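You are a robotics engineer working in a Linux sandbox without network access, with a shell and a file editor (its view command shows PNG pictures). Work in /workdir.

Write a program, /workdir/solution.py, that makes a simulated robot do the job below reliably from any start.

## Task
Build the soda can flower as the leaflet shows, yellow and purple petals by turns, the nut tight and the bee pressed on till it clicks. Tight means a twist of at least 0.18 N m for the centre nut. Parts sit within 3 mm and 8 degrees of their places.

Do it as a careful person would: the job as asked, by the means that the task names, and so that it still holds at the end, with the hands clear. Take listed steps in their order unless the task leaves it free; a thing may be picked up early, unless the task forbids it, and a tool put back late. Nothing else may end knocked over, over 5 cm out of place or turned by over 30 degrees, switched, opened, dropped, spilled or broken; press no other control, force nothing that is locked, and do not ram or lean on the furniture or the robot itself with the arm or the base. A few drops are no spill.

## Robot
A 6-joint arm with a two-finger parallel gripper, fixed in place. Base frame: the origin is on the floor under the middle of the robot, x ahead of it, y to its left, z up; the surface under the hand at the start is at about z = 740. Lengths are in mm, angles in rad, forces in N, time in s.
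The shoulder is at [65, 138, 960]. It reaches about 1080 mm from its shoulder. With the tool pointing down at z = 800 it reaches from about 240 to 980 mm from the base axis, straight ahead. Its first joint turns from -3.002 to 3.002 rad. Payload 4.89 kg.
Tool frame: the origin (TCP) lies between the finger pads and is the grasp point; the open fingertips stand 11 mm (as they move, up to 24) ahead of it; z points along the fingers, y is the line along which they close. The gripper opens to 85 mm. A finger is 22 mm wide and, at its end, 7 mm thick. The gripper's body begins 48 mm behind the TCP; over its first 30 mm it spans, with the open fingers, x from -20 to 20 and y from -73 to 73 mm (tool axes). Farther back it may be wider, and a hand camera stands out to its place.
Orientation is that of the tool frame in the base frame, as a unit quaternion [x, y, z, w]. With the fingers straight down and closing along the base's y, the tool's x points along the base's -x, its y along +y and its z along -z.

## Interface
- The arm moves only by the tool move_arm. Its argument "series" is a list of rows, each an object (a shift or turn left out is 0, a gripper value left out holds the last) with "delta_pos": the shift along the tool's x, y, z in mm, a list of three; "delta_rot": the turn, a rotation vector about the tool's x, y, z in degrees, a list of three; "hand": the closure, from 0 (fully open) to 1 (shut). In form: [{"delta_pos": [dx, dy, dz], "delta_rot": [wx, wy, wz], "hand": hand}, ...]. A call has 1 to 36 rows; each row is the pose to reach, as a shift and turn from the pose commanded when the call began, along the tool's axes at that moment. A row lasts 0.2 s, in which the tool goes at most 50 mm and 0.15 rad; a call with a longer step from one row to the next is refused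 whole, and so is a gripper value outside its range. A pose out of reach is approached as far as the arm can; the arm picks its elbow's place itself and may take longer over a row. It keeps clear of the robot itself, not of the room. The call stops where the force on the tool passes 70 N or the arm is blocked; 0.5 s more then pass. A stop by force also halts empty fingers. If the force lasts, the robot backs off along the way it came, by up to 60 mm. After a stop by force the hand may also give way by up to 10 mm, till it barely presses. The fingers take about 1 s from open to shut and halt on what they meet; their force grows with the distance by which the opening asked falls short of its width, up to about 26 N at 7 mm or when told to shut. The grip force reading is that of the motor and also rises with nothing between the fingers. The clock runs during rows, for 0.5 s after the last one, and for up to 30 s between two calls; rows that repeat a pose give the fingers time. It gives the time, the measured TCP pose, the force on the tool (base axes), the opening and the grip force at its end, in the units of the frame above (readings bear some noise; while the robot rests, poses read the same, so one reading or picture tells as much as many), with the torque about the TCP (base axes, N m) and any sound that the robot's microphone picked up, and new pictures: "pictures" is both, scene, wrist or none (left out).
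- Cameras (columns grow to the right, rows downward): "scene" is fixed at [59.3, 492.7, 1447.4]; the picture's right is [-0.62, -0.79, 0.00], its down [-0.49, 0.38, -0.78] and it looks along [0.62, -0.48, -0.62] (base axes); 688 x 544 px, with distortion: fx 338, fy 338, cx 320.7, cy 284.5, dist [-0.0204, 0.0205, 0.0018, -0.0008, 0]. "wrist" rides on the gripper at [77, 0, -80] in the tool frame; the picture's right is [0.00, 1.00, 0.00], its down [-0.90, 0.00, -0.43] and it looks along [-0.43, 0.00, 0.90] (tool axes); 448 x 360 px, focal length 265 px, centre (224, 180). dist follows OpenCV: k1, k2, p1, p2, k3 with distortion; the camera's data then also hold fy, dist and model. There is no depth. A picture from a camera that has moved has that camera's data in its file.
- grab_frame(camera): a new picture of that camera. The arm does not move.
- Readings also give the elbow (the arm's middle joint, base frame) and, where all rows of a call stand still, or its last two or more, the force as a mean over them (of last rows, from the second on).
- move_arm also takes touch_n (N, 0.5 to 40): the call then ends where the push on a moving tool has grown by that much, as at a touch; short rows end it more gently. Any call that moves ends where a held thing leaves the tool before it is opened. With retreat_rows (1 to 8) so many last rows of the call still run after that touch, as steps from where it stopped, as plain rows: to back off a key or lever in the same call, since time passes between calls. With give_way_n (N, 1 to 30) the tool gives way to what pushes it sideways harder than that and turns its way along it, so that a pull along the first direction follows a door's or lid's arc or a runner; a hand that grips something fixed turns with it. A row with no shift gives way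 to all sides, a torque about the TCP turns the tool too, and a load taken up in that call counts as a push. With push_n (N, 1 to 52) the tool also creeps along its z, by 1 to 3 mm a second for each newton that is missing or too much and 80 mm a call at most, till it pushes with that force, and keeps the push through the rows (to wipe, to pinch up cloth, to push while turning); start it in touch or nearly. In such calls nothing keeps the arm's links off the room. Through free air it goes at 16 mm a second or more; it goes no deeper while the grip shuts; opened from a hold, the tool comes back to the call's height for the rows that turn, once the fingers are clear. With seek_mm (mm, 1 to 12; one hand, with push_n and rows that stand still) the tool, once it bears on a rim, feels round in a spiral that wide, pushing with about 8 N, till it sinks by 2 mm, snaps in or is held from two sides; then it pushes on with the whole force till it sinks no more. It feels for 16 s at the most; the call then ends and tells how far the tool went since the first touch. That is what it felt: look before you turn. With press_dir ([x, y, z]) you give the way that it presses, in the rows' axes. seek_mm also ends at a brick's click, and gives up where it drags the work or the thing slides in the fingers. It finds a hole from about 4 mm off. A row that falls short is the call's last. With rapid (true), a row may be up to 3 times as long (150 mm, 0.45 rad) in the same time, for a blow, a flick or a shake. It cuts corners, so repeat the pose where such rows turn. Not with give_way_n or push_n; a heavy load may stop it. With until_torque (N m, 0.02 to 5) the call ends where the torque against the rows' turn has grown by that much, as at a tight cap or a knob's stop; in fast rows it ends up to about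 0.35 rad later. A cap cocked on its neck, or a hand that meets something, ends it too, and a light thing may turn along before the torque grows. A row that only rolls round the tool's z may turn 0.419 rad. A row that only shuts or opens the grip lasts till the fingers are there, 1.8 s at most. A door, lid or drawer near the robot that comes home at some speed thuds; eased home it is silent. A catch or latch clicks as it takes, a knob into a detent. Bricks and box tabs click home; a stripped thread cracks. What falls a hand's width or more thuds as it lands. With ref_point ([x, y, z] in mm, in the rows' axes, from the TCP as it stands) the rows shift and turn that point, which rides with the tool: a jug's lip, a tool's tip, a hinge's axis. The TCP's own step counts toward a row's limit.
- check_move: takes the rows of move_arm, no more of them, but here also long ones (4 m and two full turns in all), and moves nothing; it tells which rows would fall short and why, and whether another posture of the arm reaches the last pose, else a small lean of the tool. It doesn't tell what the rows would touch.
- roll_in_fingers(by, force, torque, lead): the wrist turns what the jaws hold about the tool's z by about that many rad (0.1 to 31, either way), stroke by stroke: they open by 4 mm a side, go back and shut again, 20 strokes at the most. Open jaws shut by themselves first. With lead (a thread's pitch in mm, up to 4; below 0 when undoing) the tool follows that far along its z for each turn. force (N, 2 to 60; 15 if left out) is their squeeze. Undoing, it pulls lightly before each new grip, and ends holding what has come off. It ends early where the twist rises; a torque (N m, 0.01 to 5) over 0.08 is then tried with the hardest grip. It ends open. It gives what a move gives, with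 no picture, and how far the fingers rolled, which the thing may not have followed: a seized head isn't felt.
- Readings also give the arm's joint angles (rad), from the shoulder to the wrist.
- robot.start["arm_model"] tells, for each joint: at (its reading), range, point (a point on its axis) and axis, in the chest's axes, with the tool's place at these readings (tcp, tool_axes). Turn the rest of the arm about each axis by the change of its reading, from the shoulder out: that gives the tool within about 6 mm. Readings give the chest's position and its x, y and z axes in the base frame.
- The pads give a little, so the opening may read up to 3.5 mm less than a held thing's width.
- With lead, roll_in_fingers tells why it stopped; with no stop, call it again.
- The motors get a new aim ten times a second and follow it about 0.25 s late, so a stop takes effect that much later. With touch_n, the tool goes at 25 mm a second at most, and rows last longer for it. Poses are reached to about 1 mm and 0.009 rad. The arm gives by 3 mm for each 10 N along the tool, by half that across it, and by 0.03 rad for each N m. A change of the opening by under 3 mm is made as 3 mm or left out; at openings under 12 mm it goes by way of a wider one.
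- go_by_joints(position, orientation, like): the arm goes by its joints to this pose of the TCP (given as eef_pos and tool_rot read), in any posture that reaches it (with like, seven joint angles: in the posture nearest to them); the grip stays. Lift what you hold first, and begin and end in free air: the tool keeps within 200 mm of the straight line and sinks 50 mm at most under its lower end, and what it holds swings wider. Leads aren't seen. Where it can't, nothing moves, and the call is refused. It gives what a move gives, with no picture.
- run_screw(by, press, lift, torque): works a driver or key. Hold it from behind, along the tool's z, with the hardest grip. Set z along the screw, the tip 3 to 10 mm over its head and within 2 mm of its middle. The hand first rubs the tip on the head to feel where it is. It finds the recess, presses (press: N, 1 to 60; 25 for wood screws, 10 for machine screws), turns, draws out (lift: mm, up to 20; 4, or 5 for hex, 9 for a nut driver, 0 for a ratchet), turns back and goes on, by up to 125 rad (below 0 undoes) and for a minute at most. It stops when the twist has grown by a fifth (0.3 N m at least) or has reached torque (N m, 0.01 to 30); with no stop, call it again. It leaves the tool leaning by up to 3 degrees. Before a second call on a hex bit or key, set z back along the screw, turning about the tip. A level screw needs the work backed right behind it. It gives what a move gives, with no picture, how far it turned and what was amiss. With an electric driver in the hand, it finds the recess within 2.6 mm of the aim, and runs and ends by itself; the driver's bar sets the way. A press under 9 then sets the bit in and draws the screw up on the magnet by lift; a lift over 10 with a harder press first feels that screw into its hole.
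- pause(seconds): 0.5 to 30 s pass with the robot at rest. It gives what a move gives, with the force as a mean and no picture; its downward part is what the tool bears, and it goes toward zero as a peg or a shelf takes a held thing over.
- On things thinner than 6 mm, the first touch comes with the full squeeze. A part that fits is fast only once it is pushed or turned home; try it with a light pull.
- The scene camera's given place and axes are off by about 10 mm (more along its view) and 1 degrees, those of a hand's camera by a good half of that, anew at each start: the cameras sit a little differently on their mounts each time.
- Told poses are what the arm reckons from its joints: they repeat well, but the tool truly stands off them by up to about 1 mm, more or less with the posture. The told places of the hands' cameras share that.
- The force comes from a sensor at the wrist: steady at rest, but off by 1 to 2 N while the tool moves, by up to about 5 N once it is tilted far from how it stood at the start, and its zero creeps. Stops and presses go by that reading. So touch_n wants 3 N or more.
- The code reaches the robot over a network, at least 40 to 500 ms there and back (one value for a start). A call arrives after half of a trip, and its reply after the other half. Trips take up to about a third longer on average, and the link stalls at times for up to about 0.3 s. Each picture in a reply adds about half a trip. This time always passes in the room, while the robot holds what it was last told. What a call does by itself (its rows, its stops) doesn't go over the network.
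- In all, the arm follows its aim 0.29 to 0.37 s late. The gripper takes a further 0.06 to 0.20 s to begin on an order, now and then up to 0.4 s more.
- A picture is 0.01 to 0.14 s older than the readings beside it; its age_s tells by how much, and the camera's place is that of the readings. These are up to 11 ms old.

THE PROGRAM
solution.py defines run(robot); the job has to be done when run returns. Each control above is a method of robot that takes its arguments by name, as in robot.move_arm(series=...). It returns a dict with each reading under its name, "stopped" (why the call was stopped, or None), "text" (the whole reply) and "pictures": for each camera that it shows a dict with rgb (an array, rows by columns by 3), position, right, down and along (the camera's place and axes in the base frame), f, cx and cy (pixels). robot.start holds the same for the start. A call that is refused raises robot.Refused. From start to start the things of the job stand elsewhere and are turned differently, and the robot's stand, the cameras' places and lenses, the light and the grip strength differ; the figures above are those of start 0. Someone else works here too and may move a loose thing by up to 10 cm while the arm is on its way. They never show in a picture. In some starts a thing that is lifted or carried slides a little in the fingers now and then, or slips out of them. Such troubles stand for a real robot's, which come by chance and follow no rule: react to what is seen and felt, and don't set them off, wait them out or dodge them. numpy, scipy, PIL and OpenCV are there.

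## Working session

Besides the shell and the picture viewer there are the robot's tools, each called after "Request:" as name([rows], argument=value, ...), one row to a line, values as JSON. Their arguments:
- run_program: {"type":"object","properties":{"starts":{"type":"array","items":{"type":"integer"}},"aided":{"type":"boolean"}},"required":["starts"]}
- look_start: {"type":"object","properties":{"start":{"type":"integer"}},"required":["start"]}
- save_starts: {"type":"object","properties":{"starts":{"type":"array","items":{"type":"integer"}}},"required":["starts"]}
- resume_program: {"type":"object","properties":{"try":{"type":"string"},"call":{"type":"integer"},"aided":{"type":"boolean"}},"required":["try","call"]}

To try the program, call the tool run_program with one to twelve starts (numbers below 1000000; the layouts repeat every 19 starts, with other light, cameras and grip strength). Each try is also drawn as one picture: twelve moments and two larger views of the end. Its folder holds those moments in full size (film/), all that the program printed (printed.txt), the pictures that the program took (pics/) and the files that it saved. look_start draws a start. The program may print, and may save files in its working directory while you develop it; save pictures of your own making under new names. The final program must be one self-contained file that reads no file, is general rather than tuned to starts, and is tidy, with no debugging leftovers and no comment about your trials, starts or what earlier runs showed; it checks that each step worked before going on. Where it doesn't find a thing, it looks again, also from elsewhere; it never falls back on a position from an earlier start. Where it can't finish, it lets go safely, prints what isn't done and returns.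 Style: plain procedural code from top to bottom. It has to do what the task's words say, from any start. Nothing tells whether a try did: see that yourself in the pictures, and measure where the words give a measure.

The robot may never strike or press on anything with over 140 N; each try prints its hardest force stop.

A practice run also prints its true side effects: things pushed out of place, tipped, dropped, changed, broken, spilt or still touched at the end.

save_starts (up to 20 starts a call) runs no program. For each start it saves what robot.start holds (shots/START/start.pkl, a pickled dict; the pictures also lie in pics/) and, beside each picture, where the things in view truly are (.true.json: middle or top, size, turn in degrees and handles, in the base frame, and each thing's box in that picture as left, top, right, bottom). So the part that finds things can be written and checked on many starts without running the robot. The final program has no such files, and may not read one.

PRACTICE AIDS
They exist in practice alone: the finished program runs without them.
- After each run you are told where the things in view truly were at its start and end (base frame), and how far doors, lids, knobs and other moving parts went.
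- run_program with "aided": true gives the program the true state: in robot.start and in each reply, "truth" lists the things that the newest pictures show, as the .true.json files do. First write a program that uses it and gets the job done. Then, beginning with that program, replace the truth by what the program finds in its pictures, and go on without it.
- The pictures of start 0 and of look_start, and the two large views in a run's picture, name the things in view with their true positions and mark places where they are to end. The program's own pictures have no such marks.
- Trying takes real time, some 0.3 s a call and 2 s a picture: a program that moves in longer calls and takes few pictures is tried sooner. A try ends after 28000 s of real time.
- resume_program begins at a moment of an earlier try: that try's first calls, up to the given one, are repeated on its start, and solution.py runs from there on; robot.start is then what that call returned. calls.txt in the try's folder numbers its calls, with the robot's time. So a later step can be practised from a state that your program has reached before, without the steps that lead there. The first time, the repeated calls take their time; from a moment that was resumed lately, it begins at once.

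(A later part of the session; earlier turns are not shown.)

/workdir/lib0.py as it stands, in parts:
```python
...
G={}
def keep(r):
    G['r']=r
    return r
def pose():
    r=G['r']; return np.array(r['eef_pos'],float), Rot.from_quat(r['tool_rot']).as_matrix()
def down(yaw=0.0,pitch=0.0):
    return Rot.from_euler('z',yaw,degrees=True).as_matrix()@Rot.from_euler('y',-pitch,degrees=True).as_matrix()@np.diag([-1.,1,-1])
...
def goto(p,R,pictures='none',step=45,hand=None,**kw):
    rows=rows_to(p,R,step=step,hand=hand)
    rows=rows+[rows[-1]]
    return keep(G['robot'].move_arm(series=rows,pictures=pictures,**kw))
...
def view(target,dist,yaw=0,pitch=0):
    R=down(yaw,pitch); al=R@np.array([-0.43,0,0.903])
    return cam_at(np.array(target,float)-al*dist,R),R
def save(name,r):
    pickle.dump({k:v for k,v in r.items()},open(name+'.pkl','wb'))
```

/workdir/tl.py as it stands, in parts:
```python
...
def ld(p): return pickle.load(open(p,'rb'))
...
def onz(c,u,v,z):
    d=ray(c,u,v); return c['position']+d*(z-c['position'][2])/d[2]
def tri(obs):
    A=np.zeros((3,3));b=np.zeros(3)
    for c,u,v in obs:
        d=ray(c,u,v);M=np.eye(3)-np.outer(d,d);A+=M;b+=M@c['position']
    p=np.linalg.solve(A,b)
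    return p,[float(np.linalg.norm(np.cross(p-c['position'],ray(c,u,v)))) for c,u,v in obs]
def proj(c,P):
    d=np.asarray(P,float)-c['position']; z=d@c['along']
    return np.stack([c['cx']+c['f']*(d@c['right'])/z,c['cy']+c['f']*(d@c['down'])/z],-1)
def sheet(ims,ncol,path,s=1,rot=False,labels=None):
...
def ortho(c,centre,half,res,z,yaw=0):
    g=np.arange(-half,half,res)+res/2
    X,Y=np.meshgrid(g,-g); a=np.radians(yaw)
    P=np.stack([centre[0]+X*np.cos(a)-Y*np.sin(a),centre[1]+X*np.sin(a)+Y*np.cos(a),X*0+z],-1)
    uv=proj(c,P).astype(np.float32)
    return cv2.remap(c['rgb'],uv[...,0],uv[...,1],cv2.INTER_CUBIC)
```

View /workdir/v/a.png

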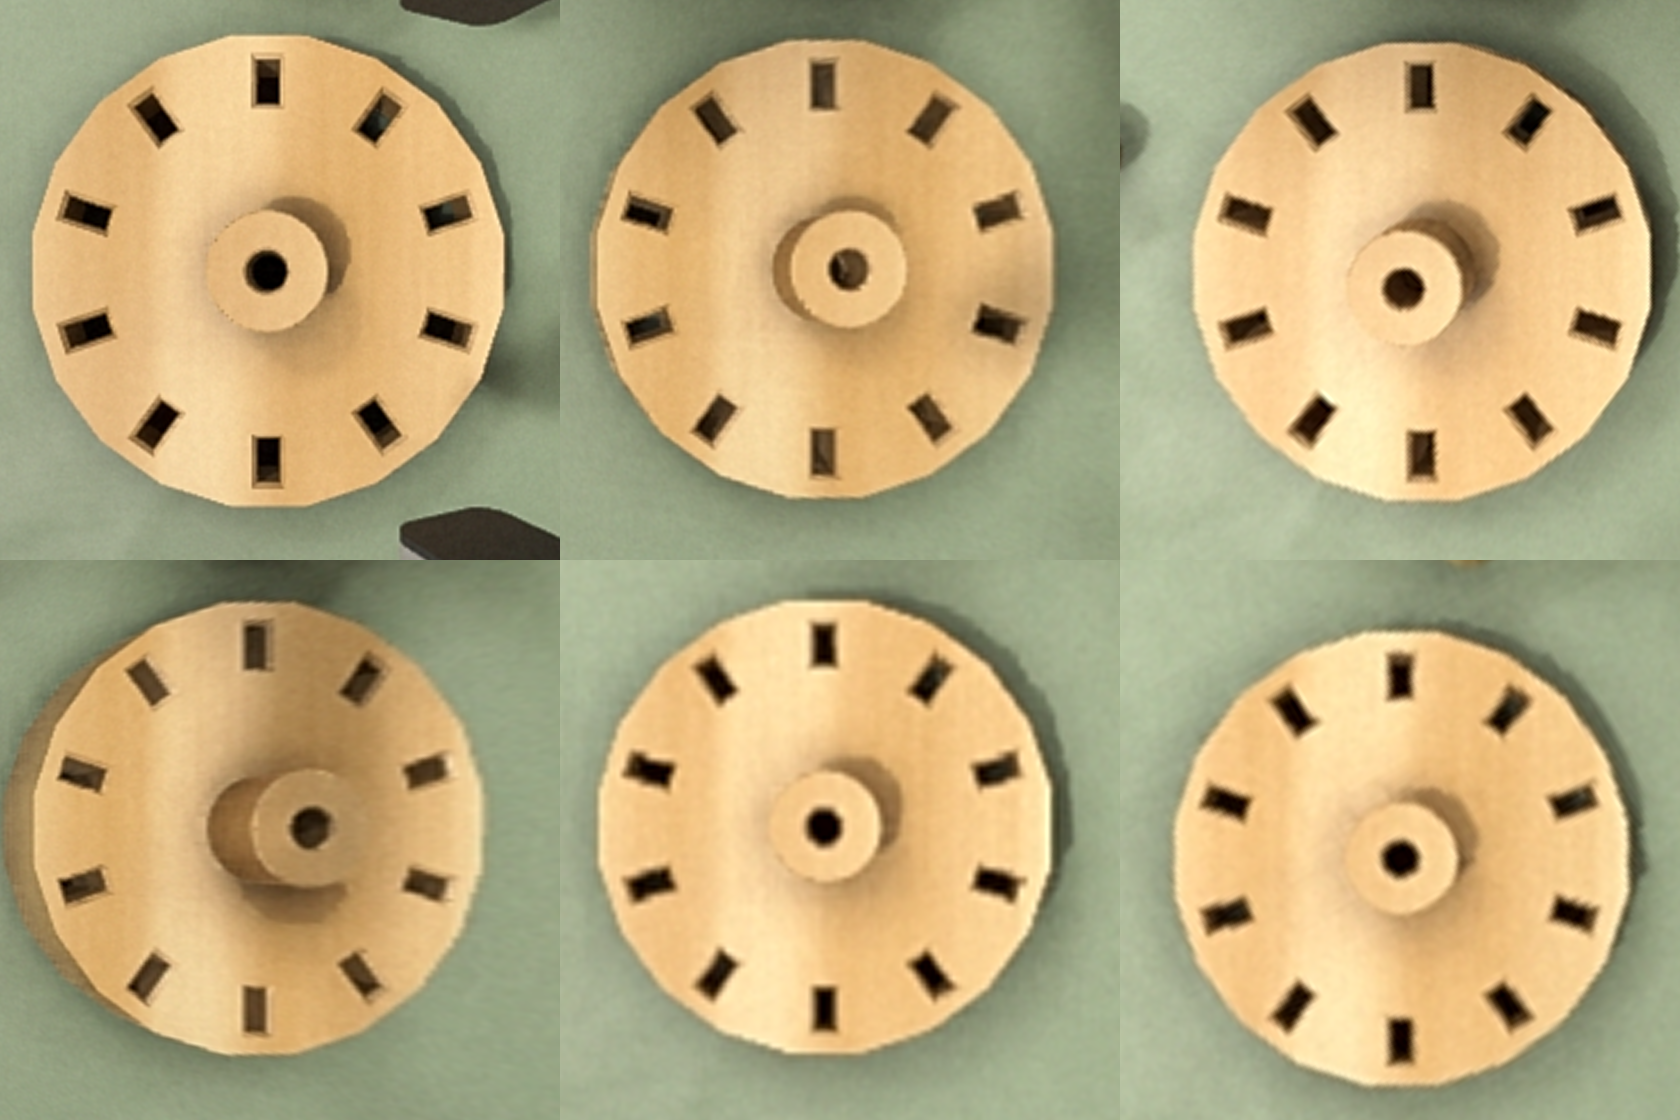

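```bash
cd /workdir; cat > cal1.py <<'E'
from tl import *
from scipy.spatial.transform import Rotation as Rot
from scipy.optimize import least_squares
import sys
D='/workdir/runs/006_start13/'
RS=[ld(D+f'h{i}.pkl') for i in range(13)]+[ld('/workdir/runs/005_start13/hub%d.pkl'%i) for i in (0,1)]
a=np.arcsin(0.43); 
CR=np.array([[0,1,0],[-np.cos(a),0,-np.sin(a)],[-np.sin(a),0,np.cos(a)]]).T
def cam(r,x,mode):
    c=r['pictures']['wrist']; R=np.stack([c['right'],c['down'],c['along']],1)
    if mode==0: p=c['position']
    else: p=np.array(r['eef_pos'])+R@CR.T@np.array([77,0,-80.])
    R2=R@Rot.from_rotvec(x[3:6]).as_matrix()
    return dict(c,position=p+R@x[:3],right=R2[:,0],down=R2[:,1],along=R2[:,2],f=c['f']*(1+x[6]))
def slots(r,zt=756):
    c=r['pictures']['wrist']
    o=ortho(c,(609,-270),75,0.25,zt).astype(np.float32)
    g=cv2.GaussianBlur(o[...,0],(0,0),1.5)
    bg=cv2.morphologyEx(g,cv2.MORPH_CLOSE,cv2.getStructuringElement(cv2.MORPH_ELLIPSE,(51,51)))
    m=(g<0.72*bg).astype(np.uint8)
    n,l,st,ce=cv2.connectedComponentsWithStats(m)
    P=[np.array([609-75+(ce[i,0]+.5)*.25,-270+75-(ce[i,1]+.5)*.25,zt]) for i in range(1,n) if 600<st[i,4]<1700]
    P=np.array(P); cen=np.median(P,0)
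    for _ in range(4):
        k=abs(np.linalg.norm(P-cen,axis=1)-46)<7
        cen=P[k].mean(0) if k.sum()==10 else np.array([609,-270,zt])
    P=P[k]; ang=np.arctan2(P[:,1]-cen[1],P[:,0]-cen[0]); idx=np.round((np.degrees(ang)-18)/36).astype(int)%10
    return idx,proj(c,P)
O=[slots(r) for r in RS]; print([len(o[0]) for o in O])
for mode in (0,1):
  for freef in (0,1):
    def res(x):
        out=[]
        for r,(idx,uv) in zip(RS,O):
            an=np.radians(18+36*idx+x[10]); P=np.stack([x[7]+x[11]*np.cos(an),x[8]+x[11]*np.sin(an),an*0+x[9]],1)
            out.append((proj(cam(r,x,mode),P)-uv).ravel())
        return np.concatenate(out+[[x[6]*(1e-3 if freef else 1e5)]])
    s=least_squares(res,[0,0,0,0,0,0,0,609,-270,756,0,44],loss='soft_l1',f_scale=0.5)
    print(mode,freef,np.round(s.x,4),np.sqrt(np.mean(s.fun**2)))
    k=0
    print([tuple(np.round(s.fun[k:(k:=k+2*len(o[0]))].reshape(-1,2).mean(0),1).tolist()) for o in O])
E
python3 cal1.py
```

```text
[10, 10, 10, 10, 10, 10, 10, 10, 10, 10, 10, 10, 10, 10, 10]
0 0 [-9.420000e-01  2.616600e+00  1.128410e+01 -5.800000e-03 -5.600000e-03
 -9.200000e-03  0.000000e+00  6.094175e+02 -2.695170e+02  7.530802e+02
  5.912000e-01  4.407100e+01] 0.22822695832774992
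[(-0.0, -0.1), (-0.0, 0.1), (-0.1, -0.1), (-0.0, -0.1), (0.2, 0.1), (-0.2, -0.2), (0.0, 0.1), (-0.1, 0.3), (0.1, -0.0), (-0.0, 0.1), (-0.1, -0.1), (0.1, -0.2), (0.0, 0.1), (0.6, 0.0), (-0.3, -0.1)]
0 1 [-9.388000e-01  2.594500e+00  1.140540e+01 -5.700000e-03 -5.500000e-03
 -9.100000e-03  9.600000e-03  6.094235e+02 -2.695189e+02  7.530535e+02
  5.828000e-01  4.363520e+01] 0.22704633733869892
[(-0.0, -0.1), (-0.0, 0.1), (-0.1, -0.1), (-0.0, -0.1), (0.2, 0.1), (-0.2, -0.2), (0.0, 0.0), (-0.1, 0.2), (0.1, -0.0), (-0.0, 0.1), (-0.1, -0.1), (0.1, -0.2), (0.0, 0.0), (0.6, 0.0), (-0.3, -0.2)]
1 0 [-7.183000e-01  2.607500e+00  1.144670e+01 -5.500000e-03 -6.700000e-03
 -8.400000e-03  0.000000e+00  6.083926e+02 -2.696474e+02  7.535340e+02
  5.418000e-01  4.407170e+01] 0.23113282635030225
[(-0.2, -0.2), (0.0, -0.2), (-0.1, 0.1), (-0.0, -0.1), (0.2, 0.1), (-0.2, -0.0), (0.2, 0.1), (-0.5, 0.2), (0.1, 0.1), (-0.0, -0.0), (-0.2, 0.1), (0.2, -0.3), (-0.0, 0.1), (0.3, -0.0), (-0.1, -0.0)]
1 1 [-7.184000e-01  2.597900e+00  1.149740e+01 -5.500000e-03 -6.700000e-03
 -8.300000e-03  4.000000e-03  6.083949e+02 -2.696483e+02  7.535225e+02
  5.368000e-01  4.388830e+01] 0.2308732950506958
[(-0.2, -0.2), (0.0, -0.2), (-0.1, 0.1), (-0.0, -0.1), (0.2, 0.1), (-0.2, -0.0), (0.2, 0.1), (-0.5, 0.2), (0.1, 0.1), (-0.0, -0.0), (-0.2, 0.1), (0.2, -0.3), (-0.0, 0.1), (0.3, -0.0), (-0.1, -0.0)]
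```

```bash
cd /workdir; cat >> tl.py <<'E'
from scipy.spatial.transform import Rotation as Rot
_a=np.arcsin(0.43)
CR=np.array([[0,1,0],[-np.cos(_a),0,-np.sin(_a)],[-np.sin(_a),0,np.cos(_a)]]).T
X13=np.array([-0.718,2.607,11.45,-0.0055,-0.0067,-0.0084])
def fix(r,x=X13):
    c=r['pictures']['wrist']; R=np.stack([c['right'],c['down'],c['along']],1)
    p=np.array(r['eef_pos'])+R@CR.T@np.array([77,0,-80.])
    R2=R@Rot.from_rotvec(x[3:6]).as_matrix()
    return dict(c,position=p+R@x[:3],right=R2[:,0],down=R2[:,1],along=R2[:,2])
def plane(c,o,ex,ey,hx,hy,res,grid=5):
    o,ex,ey=map(np.array,(o,ex,ey))
    X,Y=np.meshgrid(np.arange(hx[0],hx[1],res)+res/2,np.arange(hy[1],hy[0],-res)-res/2)
    uv=proj(c,o+X[...,None]*ex+Y[...,None]*ey).astype(np.float32)
    im=cv2.remap(c['rgb'],uv[...,0],uv[...,1],cv2.INTER_CUBIC)
    if grid:
        for gx in range(int(np.ceil(hx[0]/grid)),int(hx[1]/grid)+1):
            for gy in range(int(np.ceil(hy[0]/grid)),int(hy[1]/grid)+1):
                cv2.circle(im,(int((gx*grid-hx[0])/res),int((hy[1]-gy*grid)/res)),3 if gx==0 and gy==0 else 1,(255,0,0) if gx%2==0 and gy%2==0 else (0,0,255),-1)
    return im
E
python3 - <<'E'
from tl import *
D='/workdir/runs/005_start13/'
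g=lambda n: fix(ld(D+n+'.pkl'))
# key points picked in the earlier montage (crop origin 114,80, scale 2, rotated 180)
def k(n,col,row,x,y): return (g(n),334-1-(x-440*col-0.5)/2,280-1-(y-400*row-0.5)/2)
print('top',tri([k('petal0',0,0,103,168),k('petal1',1,0,558,127),k('petal2',2,0,1035,218),k('petal3',3,0,1574,95)]))
print('tip',tri([k('petal0',0,0,353,275),k('petal1',1,0,813,293),k('petal3',3,0,1449,366)]))
print('topb',tri([k('petalb0',0,1,185,733),k('petalb1',1,1,770,564),k('petalb2',2,1,1087,487)]))
print('tipb',tri([k('petalb0',0,1,251,465),k('petalb1',1,1,511,607),k('petalb2',2,1,1115,779)]))
print('racktop',tri([k('rack2',1,2,691,955),k('rack3',2,2,1056,970)]))
print('racktop',tri([k('rack2',1,2,672,865),k('rack3',2,2,1062,1122)]))
print('racktip',tri([k('rack2',1,2,672,865),k('rack3',2,2,1062,1122)]))
print('stem',tri([k('stem0',1,2,656,1014),k('stem1',2,2,1093,990),k('stem2',3,2,1531,979)]))
print('spacer',tri([k('spacer0',1,0,652,217),k('spacer1',2,0,1089,188)]))
print('calyx',tri([k('calyx0',0,0,196,209),k('calyx1',3,2,1533,975)]))
print('dome',tri([k('dome0',1,1,647,617),k('dome1',2,1,1090,591)]))
print('leaf',tri([k('leaf0',3,1,1539,580),k('leaf1',0,2,213,1003)]))
print('boss',tri([k('hub0',3,0,1534,212),k('hub1',0,1,209,584)]))
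a=np.radians(5);ex=np.array([np.cos(a),np.sin(a),0]);ez=np.array([0,0,1.])
i1=plane(g('rack2'),(536,219.3,760),ex,ez,(-15,80),(-20,30),0.125)
i2=plane(g('rack3'),(536,219.3,760),ex,ez,(-15,80),(-20,30),0.125)
a=np.radians(-14);ex=np.array([np.cos(a),np.sin(a),0])
i3=plane(g('petalb1'),(330,14.5,740),ex,ez,(-15,80),(-10,40),0.125)
i4=plane(g('stem2'),(593,-90,934),(0,-1,0),ez,(-47.5,47.5),(-42,8),0.125)
sheet([i1,i2,i3,i4],2,'v/a.png')
E
```

```text
top (array([461.7048224 , 289.8336333 , 767.51677439]), [0.09964827990093567, 0.26543782368134244, 0.30102199049233547, 0.17149916831102843])
tip (array([435.64771523, 230.9951057 , 740.34429504]), [0.34919683503973936, 0.2755063638285035, 0.26365024003827364])
topb (array([335.73983014,  12.3983022 , 767.37796327]), [0.09347443936987936, 0.16178924143734766, 0.15130615053381355])
tipb (array([398.12081132,  -2.14833882, 740.08107919]), [0.2429633172319328, 0.21721790840362667, 0.06241483340795356])
racktop (array([536.57461262, 219.46707669, 776.36547822]), [0.21786717172349615, 0.21786717172374084])
racktop (array([540.1003161 , 179.2351678 , 776.81336944]), [0.0332247224046947, 0.033224722404464814])
racktip (array([540.1003161 , 179.2351678 , 776.81336944]), [0.0332247224046947, 0.033224722404464814])
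stem (array([592.42332287, -90.18934214, 933.48423776]), [0.26276664621893686, 0.20688221093530249, 0.15087751381387443])
spacer (array([ 518.77530778, -243.61732648,  756.30637034]), [0.13968365900426427, 0.13968365900425567])
calyx (array([ 351.5990451 , -247.72589239,  755.78842849]), [0.06991894274466023, 0.06991894274447938])
dome (array([ 570.4983128 , -397.45477161,  753.57653279]), [0.02029295578662549, 0.02029295578658802])
leaf (array([ 789.55181739, -407.91843611,  752.927906  ]), [0.6242073920340308, 0.6242073920342873])
boss (array([ 608.60384322, -269.66419588,  765.72865973]), [0.14040552567671527, 0.1404055256767465])
```

View /workdir/v/a.png

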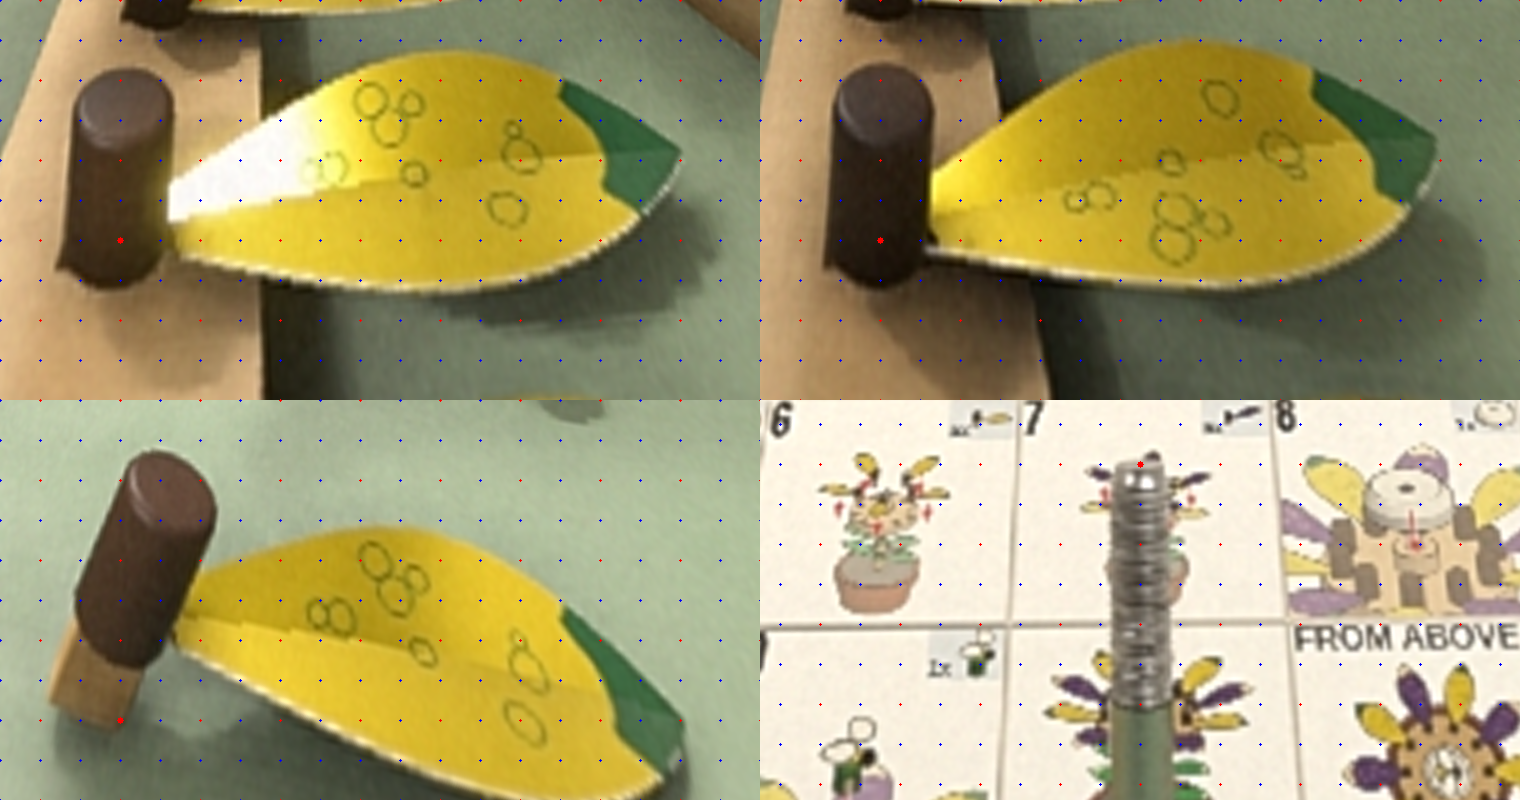

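```bash
cd /workdir
cat >> lib0.py <<'E'
def mv(p,R,pics='none',**kw):
    r=goto(p,R,pics,**kw); return r
def grip(gap,pics='none'):
    h=float(np.clip(1-gap/85,0,1))
    r=keep(G['robot'].move_arm(series=[{'hand':h}],pictures=pics)); return r
def say(tag):
    r=G['r']; print(tag,r['eef_pos'],r['wrist_force'],r['wrist_torque'],'gap',r['finger_gap'],r['gripper_force'],(r['stopped'] or '')[:50],[l for l in r['text'].split('\n') if l.split(':')[0] not in ('time_s','eef_pos','tool_rot','wrist_force','wrist_torque','finger_gap','gripper_force','joint angles','elbow','chest position','chest axes',"joints allow a turn about the tool's z of") and not l.startswith('stopped in row')])
def up(z=1000):
    p,R=pose(); return goto((p[0],p[1],z),R)
E
cat lib0.py > solution.py; cat >> solution.py <<'E'
def run(robot):
    G['robot']=robot; keep(robot.start)
    S=(592.4,-90.2)
    for i,(name,x,y,yaw,w,tipz,top) in enumerate([('sp',518.8,-243.6,0,17,745,756),('leaf',789.9,-407.9,34,17,744,753),('sp',734.8,-297.8,0,17,745,756),('leaf',724.6,-112,73,17,744,753),
        ('sp',625.7,-188,-90,17,745,756),('calyx',351.6,-247.7,0,19,748,756),('hub',608.5,-269.7,0,26,755.5,766)]):
        R=down(yaw)
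        mv((x,y,1000 if x<750 else 960),R); grip(w+14); mv((x,y,tipz+60),R)
        r=mv((x,y,tipz+24),R,'wrist',touch_n=5); say(name+' down'); save(f'p{i}a',r)
        r=grip(0,'wrist'); say(name+' grip'); save(f'p{i}b',r)
        up(980); 
        base=tipz+24-740
        mv((S[0],S[1],1000),down(0))
        r=mv((S[0],S[1],934+base+6),down(0),'wrist'); save(f'p{i}c',r); say('hover')
        r=mv((S[0],S[1],934+base-40),down(0),'wrist',touch_n=4); save(f'p{i}d',r); say('on')
        r=grip(w+12,'both'); save(f'p{i}e',r); say('open')
        up(1000)
        pp,R=view((S[0],S[1],870),200,0,45); r=mv(pp,R,'wrist'); save(f'p{i}f',r)
        mv((S[0]-80,S[1],1020),down(0))
E
```

```text
(no output)
```

Request:
run_program(starts=[13])

```text
start 13: the program ran to its end; ended at 197 s after 91 calls; force stops 0; side effects: none; picture: runs/007_start13/film.png
truly, at the start (base frame, mm): stem stand middle [593.0, -90.0, 837.0], turned -91.0 degrees; bamboo spacer middle [519.0, -244.0, 748.0], turned 126.0 degrees; collar with leaves middle [791.0, -408.0, 747.0], turned 34.0 degrees; bamboo spacer middle [735.0, -298.0, 748.0], turned -164.0 degrees; collar with leaves middle [725.0, -112.0, 747.0], turned 73.0 degrees; bamboo spacer middle [626.0, -188.0, 748.0], turned 58.0 degrees; five-pointed calyx middle [351.0, -252.0, 748.0], turned -98.0 degrees; slotted hub middle [609.0, -270.0, 753.0], turned -90.0 degrees; can bottom dome middle [570.0, -398.0, 748.0], turned -125.0 degrees; yellow petal middle [452.0, 268.0, 743.0], turned -115.0 degrees; yellow petal middle [564.0, 264.0, 761.0], turned 5.0 degrees; yellow petal middle [567.0, 222.0, 761.0], turned 5.0 degrees; yellow petal middle [571.0, 181.0, 761.0], turned 5.0 degrees; yellow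 petal middle [360.0, 7.0, 743.0], turned -14.0 degrees; purple petal middle [829.0, 294.0, 743.0], turned -4.0 degrees; purple petal middle [714.0, 195.0, 761.0], turned -13.0 degrees
truly, at the end (base frame, mm): stem stand middle [593.0, -90.0, 837.0], turned -91.0 degrees; bamboo spacer middle [593.0, -90.0, 800.0], turned 101.0 degrees; collar with leaves middle [593.0, -90.0, 814.0], turned 1.0 degrees; bamboo spacer middle [593.0, -90.0, 828.0], turned -178.0 degrees; collar with leaves middle [593.0, -90.0, 842.0], turned 1.0 degrees; slotted hub middle [593.0, -90.0, 892.0], turned -91.0 degrees; can bottom dome middle [570.0, -398.0, 748.0], turned -125.0 degrees; yellow petal middle [452.0, 268.0, 743.0], turned -115.0 degrees; yellow petal middle [564.0, 264.0, 761.0], turned 5.0 degrees; yellow petal middle [567.0, 222.0, 761.0], turned 5.0 degrees; yellow petal middle [571.0, 181.0, 761.0], turned 5.0 degrees; yellow petal middle [360.0, 7.0, 743.0], turned -14.0 degrees; purple petal middle [829.0, 294.0, 743.0], turned -4.0 degrees; purple petal middle [714.0, 195.0, 761.0], turned -13.0 degrees; purple petal middle [705.0, 154.0, 761.0], turned -13.0 degrees; purple petal middle [695.0, 113.0, 761.0], turned -13.0 degrees
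-90.8, 922.0] [-0.1, 0.8, 0.0] [-0.13, -0.01, 0.02] gap 28.9 0.1  ['mean force: [-0.08, 0.85, -0.06]']
sp down [734.6, -298.1, 769.1] [0.6, 0.1, 0.4] [-0.03, 0.09, 0.01] gap 31.7 0.1  []
sp grip [734.7, -298.3, 769.5] [0.5, 0.1, 0.8] [-0.07, 0.04, 0.01] gap 16.1 38.7  ['mean force: [0.4, 0.31, 0.54]']
hover [592.3, -90.9, 969.3] [0.6, 0.1, -0.5] [-0.01, 0.1, 0.02] gap 16.1 38.9  []
on [591.6, -90.0, 923.1] [0.0, 0.5, 0.0] [-0.08, 0.0, 0.01] gap 16.1 38.8  []
open [591.6, -89.9, 923.2] [0.0, 0.4, -0.2] [-0.06, 0.01, 0.02] gap 28.9 0.0  ['mean force: [0.08, 0.42, -0.22]']
leaf down [724.4, -112.5, 768.4] [-0.1, 0.4, 0.0] [-0.04, 0.0, 0.01] gap 32.0 0.1  []
leaf grip [724.3, -112.5, 768.5] [0.0, 0.7, 0.3] [-0.09, 0.02, 0.01] gap 17.9 39.5  ['mean force: [0.01, 0.47, 0.26]']
hover [592.7, -90.6, 968.4] [0.1, -0.1, 0.1] [0.02, 0.03, 0.02] gap 17.9 38.8  []
on [592.2, -89.6, 921.6] [-0.1, -0.4, 0.0] [0.07, -0.02, 0.02] gap 17.9 38.5  []
open [592.2, -89.6, 921.6] [-0.3, -0.1, 0.0] [0.03, -0.04, 0.02] gap 28.9 0.0  ['mean force: [-0.08, -0.13, -0.14]']
sp down [625.1, -187.7, 769.4] [0.1, 0.1, 0.1] [0.0, 0.02, 0.01] gap 31.7 0.1  []
sp grip [625.1, -187.7, 769.5] [0.9, 0.1, 0.4] [0.0, 0.14, 0.02] gap 16.4 39.1  ['mean force: [0.58, 0.12, 0.26]']
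hover [592.7, -90.4, 969.0] [0.2, 0.1, 0.3] [0.0, 0.04, 0.02] gap 16.4 39.0  []
on [592.1, -90.8, 923.0] [-0.3, 0.0, 0.1] [0.02, -0.03, 0.01] gap 15.6 39.2  []
open [592.1, -90.9, 923.2] [-0.2, -0.1, 0.7] [0.02, -0.02, 0.01] gap 28.9 0.1  ['mean force: [-0.04, 0.03, 0.65]']
calyx down [351.5, -246.9, 772.2] [-0.1, 0.1, -0.2] [-0.01, -0.02, 0.02] gap 32.8 0.0  []
calyx grip [351.5, -247.0, 772.3] [-0.2, 0.0, 0.4] [0.0, -0.03, 0.02] gap 17.7 38.8  ['mean force: [-0.13, -0.1, 0.14]']
hover [592.2, -90.4, 972.3] [-0.1, 0.4, 1.1] [-0.05, 0.0, 0.01] gap 17.7 38.7  []
on [592.2, -89.9, 926.3] [0.5, 0.3, 0.3] [-0.04, 0.07, 0.02] gap 17.7 39.3  []
open [592.2, -89.9, 926.4] [0.0, 0.2, 0.3] [-0.03, 0.0, 0.02] gap 30.7 0.0  ['mean force: [0.24, 0.05, 0.25]']
hub down [609.0, -269.7, 779.7] [-0.1, 0.3, 1.0] [-0.04, 0.0, 0.02] gap 40.8 0.2  []
hub grip [609.0, -269.7, 779.8] [-0.1, 0.4, 0.5] [-0.09, -0.01, 0.02] gap 26.0 39.8  ['mean force: [-0.14, 0.36, 0.74]']
hover [592.6, -90.1, 979.5] [-0.1, 0.3, -0.3] [-0.05, -0.02, 0.02] gap 26.0 39.4  []
on [592.6, -90.1, 933.0] [0.2, 0.7, -0.3] [-0.09, 0.05, 0.02] gap 26.0 38.8  []
open [592.6, -90.1, 933.2] [0.0, 1.0, 0.2] [-0.15, 0.02, 0.03] gap 38.0 0.0  ['mean force: [0.23, 0.86, 0.01]']
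```

```bash
cd /workdir; D=$(ls -d runs/* | tail -1); python3 - <<E
from tl import *
D='$D/'
g=lambda n: ld(D+n+'.pkl')['pictures']['wrist']['rgb']
sheet([g(f'p{i}c')[150:330,134:314] for i in range(7)]+[g(f'p{i}f')[60:300:1,134:314][::-1,::-1][30:210] for i in range(7)],7,'v/b.png',1.5)
E
```

```text
(no output)
```

View /workdir/v/b.png

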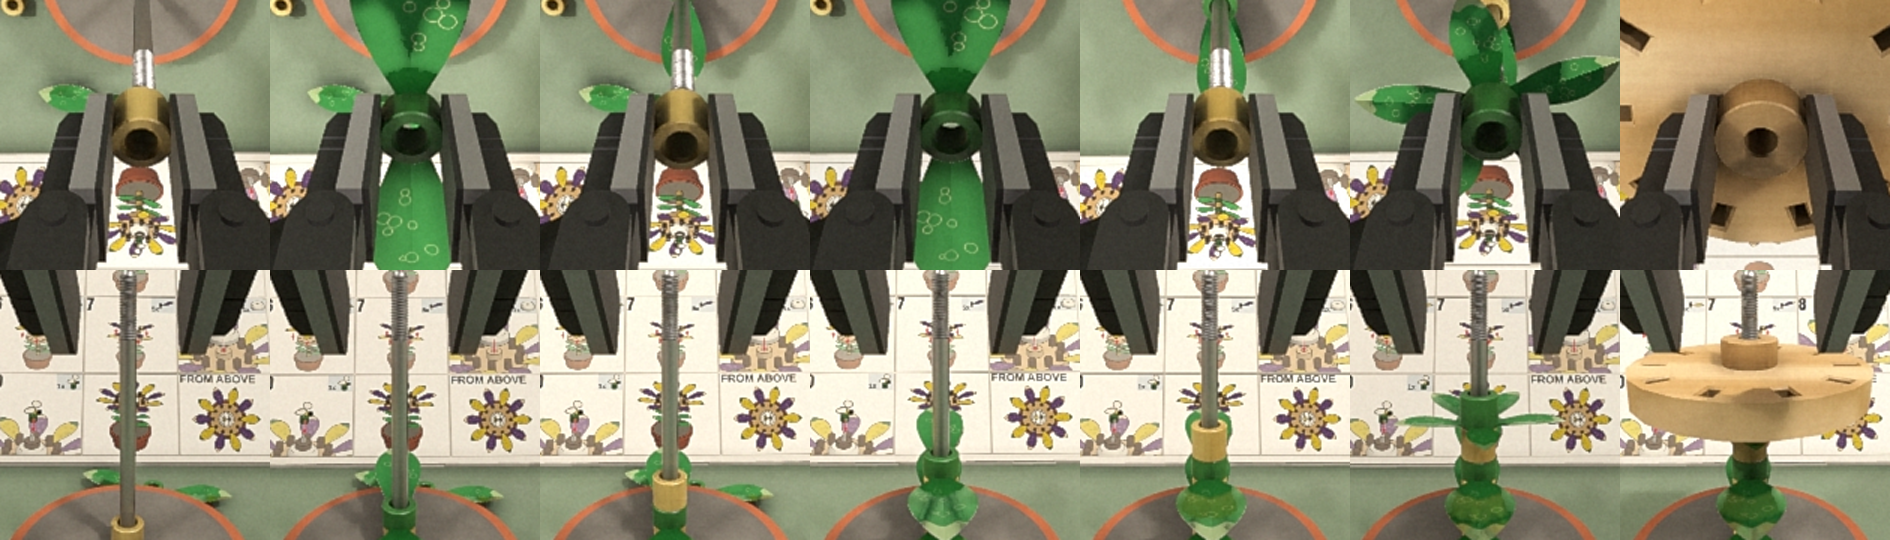

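```bash
cd /workdir
head -8 runs/007_start13/printed.txt
cat > petalfit.py <<'E'
from tl import *
from scipy.optimize import least_squares
from scipy.interpolate import CubicSpline
D='/workdir/runs/005_start13/'
g=lambda n: fix(ld(D+n+'.pkl'))
XS=np.array([7,14,22,30,38,46,54,60,65,68.])
def contour(sh,pose,cam):
    R=Rot.from_euler('ZYX',pose[3:],degrees=True).as_matrix(); o=pose[:3]
    c=R.T@(cam-o); r,h=sh[0],sh[1]
    P=[];T=[];K=[]
    a0=np.arctan2(c[1],c[0]); b=np.arccos(r/np.hypot(c[0],c[1])) if np.hypot(c[0],c[1])>r else 0
    for s in (-1,1):
        a=a0+s*b
        for z in np.linspace(4,h-2,7): P.append([r*np.cos(a),r*np.sin(a),z]);T.append([0,0,1]);K.append(0)
    for a in a0+np.pi+np.linspace(-1.2,1.2,9): P.append([(r-.25)*np.cos(a),(r-.25)*np.sin(a),h-.25]);T.append([-np.sin(a),np.cos(a),0]);K.append(1)
    for a in a0+np.linspace(-1.2,1.2,9): P.append([r*np.cos(a),r*np.sin(a),0]);T.append([-np.sin(a),np.cos(a),0]);K.append(2)
    w=CubicSpline(XS,sh[2:12]); z=CubicSpline(XS,sh[12:22])
    for s in (-1,1):
        for x in np.linspace(9,68,30): P.append([x,s*w(x),z(x)]);T.append([1,s*w(x,1),z(x,1)]);K.append(3)
    return np.array(P)@R.T+o,np.array(T)@R.T,np.array(K)
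def hits(c,P,T,reach):
    uv=proj(c,P);t=proj(c,P+.1*T)-uv;t/=np.linalg.norm(t,axis=1)[:,None];n=np.stack([-t[:,1],t[:,0]],1)
    s=np.arange(-reach-1,reach+1.01,.25)
    q=(uv[:,None]+n[:,None]*s[None,:,None]).astype(np.float32)
    im=cv2.GaussianBlur(c['rgb'].astype(np.float32),(0,0),.6)
    pr=cv2.remap(im,q[...,0],q[...,1],cv2.INTER_CUBIC)
    gr=np.linalg.norm(pr[:,8:]-pr[:,:-8],axis=2); ss=s[4:-4]
    k=np.argmax(gr*np.exp(-(ss/reach)**2/2),1); st=gr[np.arange(len(k)),k]
    near=abs(ss[None]-ss[k][:,None])<=1; w=near*np.maximum(gr-.6*st[:,None],0); d=(w*ss).sum(1)/w.sum(1)
    return uv+n*d[:,None],n,np.clip(st/40,0,1)
sh=np.r_[6,18,[3,6.3,10,13.5,15.5,15.7,13.5,10,5.5,2.3],[3,5.2,7.8,10.3,12.5,14,15,15,14.8,14.5]]
def base(top,yaw,tilt): return np.r_[np.array(top)-Rot.from_euler('ZYX',[yaw,tilt,0],degrees=True).apply([0,0,18]),yaw,tilt,0]
poses=np.array([base((461.7,289.8,767.5),-114,22),base((335.7,12.4,767.4),-13.2,22),base((536.6,219.5,776.4),5,3)])
V=[(0,g('petal%d'%i)) for i in range(4)]+[(1,g('petalb%d'%i)) for i in range(3)]+[(2,g('rack2')),(2,g('rack3'))]
x=np.r_[sh,poses.ravel()]
for reach in (6,5,4,3,2,2,2):
    H=[hits(c,*contour(x[:22],x[22:].reshape(3,6)[i],c['position'])[:2],reach) for i,c in V]
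    def res(x):
        return np.concatenate([((proj(c,contour(x[:22],x[22:].reshape(3,6)[i],c['position'])[0])-h[0])*h[1]).sum(1)*h[2] for (i,c),h in zip(V,H)])
    s=least_squares(res,x,loss='cauchy',f_scale=.5,max_nfev=15);x=s.x
print(np.round(x[:2],2),np.round(x[2:12],2),np.round(x[12:22],2),np.round(x[22:].reshape(3,6),2),np.median(abs(s.fun)),sep='\n')
ims=[]
for i,c in V:
    im=cv2.resize(c['rgb'][80:280,114:334],None,fx=2,fy=2,interpolation=cv2.INTER_CUBIC)
    for u,v in (proj(c,contour(x[:22],x[22:].reshape(3,6)[i],c['position'])[0])-[114,80]+.5)*2-.5: cv2.circle(im,(int(round(u)),int(round(v))),1,(255,0,0),-1)
    ims.append(im)
i=1;p=x[22:].reshape(3,6)[1];R=Rot.from_euler('ZYX',p[3:],degrees=True).as_matrix()
ims=[ims[k] for k in (1,2,5,7)]
ims.append(plane(V[5][1],p[:3]-R[:,1]*-2.0,R[:,0],R[:,2],(-11,11),(-16,4),.05,1))
p=x[22:].reshape(3,6)[0];R=Rot.from_euler('ZYX',p[3:],degrees=True).as_matrix()
ims.append(plane(V[2][1],p[:3]-R[:,0]*4.0,R[:,1],R[:,2],(-11,11),(-16,4),.05,1))
sheet(ims,3,'v/a.png')
E
python3 petalfit.py
```

```text
sp down [519.1, -243.7, 768.8] [-0.4, -0.2, 0.4] [0.03, -0.06, 0.02] gap 31.2 0.1  []
sp grip [519.0, -243.7, 768.9] [-0.4, -0.3, 1.3] [0.05, -0.06, 0.03] gap 16.9 39.1  ['mean force: [-0.1, -0.26, 0.78]']
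hover [591.8, -91.0, 968.8] [-0.6, 0.2, 0.7] [-0.02, -0.07, 0.02] gap 16.9 39.2  []
on [592.2, -90.4, 923.1] [0.2, 0.3, -0.2] [-0.04, 0.04, 0.02] gap 16.9 38.9  []
open [592.3, -90.4, 923.2] [0.0, 0.2, 0.1] [-0.02, 0.02, 0.02] gap 28.3 0.0  ['mean force: [0.14, 0.27, -0.12]']
leaf down [789.7, -407.8, 767.6] [-0.3, -0.2, -0.3] [0.02, -0.06, 0.02] gap 31.7 0.0  []
leaf grip [789.7, -407.8, 767.7] [-0.3, -0.3, -0.2] [0.04, -0.05, 0.02] gap 17.9 38.4  ['mean force: [-0.21, -0.15, -0.12]']
hover [592.6, -90.1, 968.1] [0.8, -0.1, 0.3] [0.0, 0.13, 0.01] gap 17.9 38.7  []
[ 6.34 16.7 ]
[ 4.63  7.93 11.56 14.44 15.96 15.55 12.95  9.23  4.88  1.79]
[ 3.04  5.55  8.43 11.13 13.34 15.03 16.11 16.54 16.81 16.57]
[[ 4.6405e+02  2.9530e+02  7.5295e+02 -1.1399e+02  2.3000e+01  5.4000e-01]
 [ 3.2995e+02  1.3940e+01  7.5286e+02 -1.3200e+01  2.3320e+01  5.0000e-02]
 [ 5.3542e+02  2.1944e+02  7.6059e+02  5.5700e+00  4.0500e+00 -1.0000e-02]]
0.18665655144299415
```

View /workdir/v/a.png

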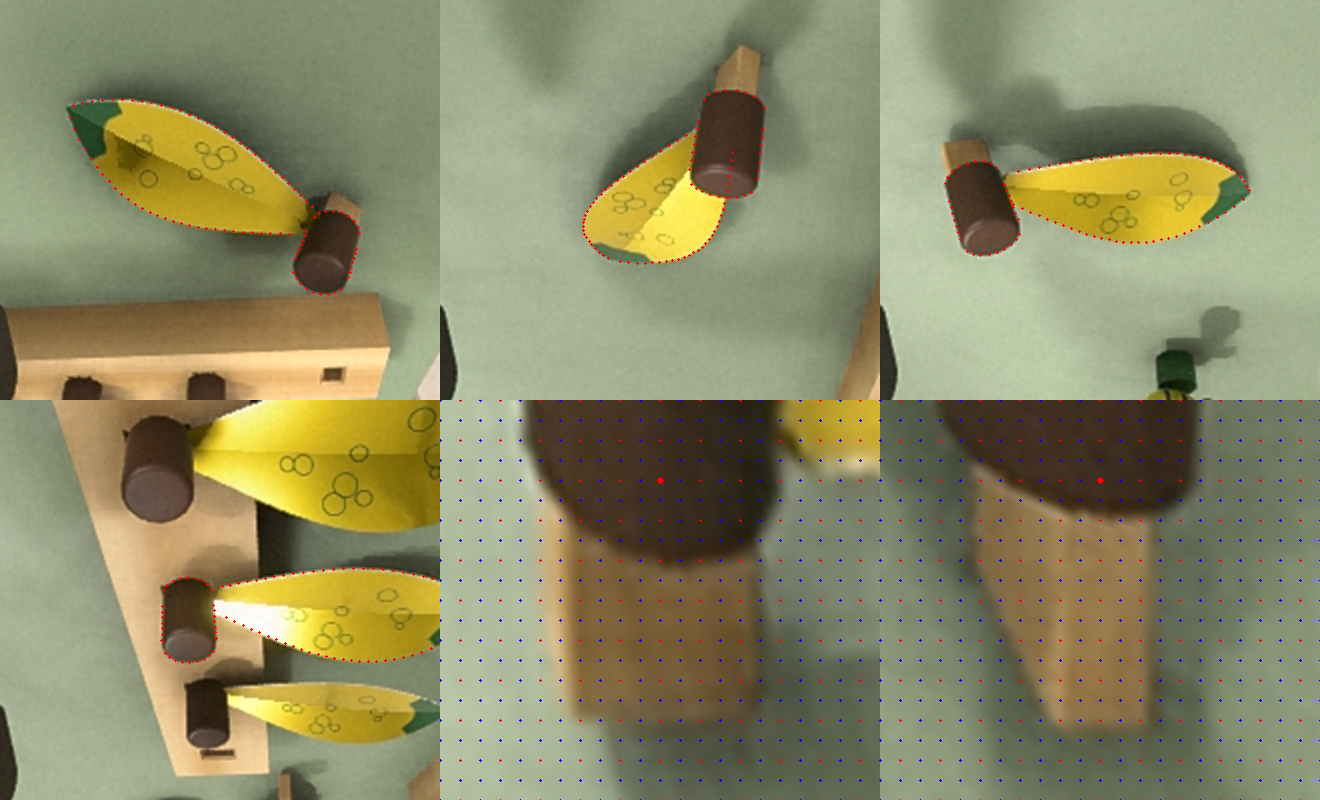

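```bash
cd /workdir; sed -i 's/for (i,c),h in zip(V,H)\])/for (i,c),h in zip(V,H)]+[.45*np.tile(x[22:].reshape(3,6)[:,4]-[22.1,22.1,3.1],100)])/' petalfit.py; python3 petalfit.py
cat lib0.py > solution.py; cat >> solution.py <<'E'
def run(robot):
    G['robot']=robot; keep(robot.start)
    S=np.array((592.4,-90.2))
    pp,R=view((S[0],S[1],893),170,0,-25.5); r=mv(pp,R,'wrist'); save('hubtop',r)
    up(1000)
    for i,(o,yaw,tilt,slot) in enumerate([((535.5,219.45,760.4),5.5,3,17.6),((329.95,13.95,752.9),-13.2,22,17.6+72),((464.05,295.3,752.9),-114,22,17.6-72),((539.0,179.2,760.4),5.5,3,17.6+36)]):
        R=down(yaw,-tilt); o=np.array(o); g=o-R[:,2]*(24+4)
        mv((g[0],g[1],1000),R); grip(22); mv(g-R[:,2]*30,R)
        r=mv(g,R,'wrist',touch_n=5); say('down'); save(f'p{i}a',r)
        r=grip(0,'wrist'); say('grip'); save(f'p{i}b',r)
        r=mv(g+[0,0,20],R,step=5); say('lift')
        up(1000)
        R=down(slot); t=S+44*np.array([np.cos(np.radians(slot)),np.sin(np.radians(slot))])
        mv((t[0],t[1],1000),R)
        r=mv((t[0],t[1],893.5+28+18),R,'wrist'); save(f'p{i}c',r); say('hover')
        r=mv((t[0],t[1],893.5+28-3),R,'wrist',touch_n=4); save(f'p{i}d',r); say('in')
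        r=grip(19,'wrist'); save(f'p{i}e',r); say('open')
        up(1000)
    pp,R=view((S[0],S[1],893),170,0,-25.5); r=mv(pp,R,'wrist'); save('hubtop2',r)
    up(1000)
    R=down(0)
    mv((570.5,-397.5,1000),R); grip(68); mv((570.5,-397.5,790),R); mv((570.5,-397.5,740+21+4),R,touch_n=5); say('dome down')
    r=grip(48,'wrist'); say('dome grip'); save('dome0',r)
    up(1000); mv((*S,1000),R); r=mv((*S,934+25+4),R,'wrist'); save('dome1',r)
    r=mv((*S,900),R,'wrist',touch_n=4); save('dome2',r); say('dome on')
    grip(59); up(1000)
    pp,R=view((S[0],S[1],910),200,0,40); r=mv(pp,R,'wrist'); save('dome3',r)
    mv((520,0,1020),down(0))
E
python3 - <<'E'
from tl import *
D='/workdir/runs/006_start13/'
g=lambda n: fix(ld(D+n+'.pkl'))
def k(n,col,x,y): return (g(n),289-1-(x-312*col-0.7)/2.4,245-1-(y-0.7)/2.4)
print('nut',tri([k('nut0',4,1435,150),k('nut1',5,1738,140)]))
print('head',tri([k('bee0',0,179,84),k('bee1',1,484,91),k('bee4',3,1171,171)]))
print('tail',tri([k('bee0',0,146,203),k('bee1',1,450,176),k('bee4',3,1054,160)]))
print('wingL',tri([k('bee0',0,38,115),k('bee1',1,353,93),k('bee4',3,1097,76)]))
print('wingR',tri([k('bee0',0,272,198),k('bee1',1,580,143),k('bee4',3,1090,218)]))
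print('root',tri([k('bee0',0,165,128),k('bee1',1,470,100),k('bee4',3,1130,141)]))
print('capbase',tri([k('bee1',1,468,193),k('bee4',3,1114,235)]))
print(onz(*k('nut0',4,1364,150),751),onz(*k('nut0',4,1507,150),751))
E
```

```text
[ 6.35 16.67]
[ 4.63  7.97 11.56 14.43 15.95 15.56 13.01  9.31  5.    1.91]
[ 2.92  5.35  8.06 10.6  12.67 14.22 15.17 15.52 15.7  15.41]
[[ 4.6399e+02  2.9517e+02  7.5291e+02 -1.1400e+02  2.2060e+01  5.6000e-01]
 [ 3.3007e+02  1.3890e+01  7.5274e+02 -1.3160e+01  2.2220e+01  3.0000e-02]
 [ 5.3557e+02  2.1945e+02  7.6061e+02  5.5700e+00  3.1100e+00 -2.0000e-02]]
0.1101877268148255
nut (array([516.35283594,  36.3209164 , 753.75102406]), [0.006059714656474266, 0.006059714656482667])
head (array([397.17310937, -97.16052064, 760.65552459]), [0.13496954430046082, 0.3620148096212168, 0.2555686910696513])
tail (array([373.48067954, -90.33568107, 760.72603601]), [0.6020412900112906, 0.5662328669291051, 0.4029067455218817])
wingL (array([388.46737642, -70.28542821, 767.95814002]), [1.7095269107566817, 0.29475493902338784, 1.848000991282728])
wingR (array([ 375.95491213, -114.69479591,  767.34303353]), [0.9525287933011494, 0.16604966435463697, 1.028532092784563])
root (array([388.38228672, -94.11067474, 766.78492199]), [0.5032192288110313, 0.38869479494919196, 0.5041170375650573])
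capbase (array([386.35286435, -93.40707895, 739.22332563]), [0.3417810080222384, 0.34178100802217265])
[516.28957405  50.17924548 751.        ] [516.49009356  21.97366506 751.        ]
```

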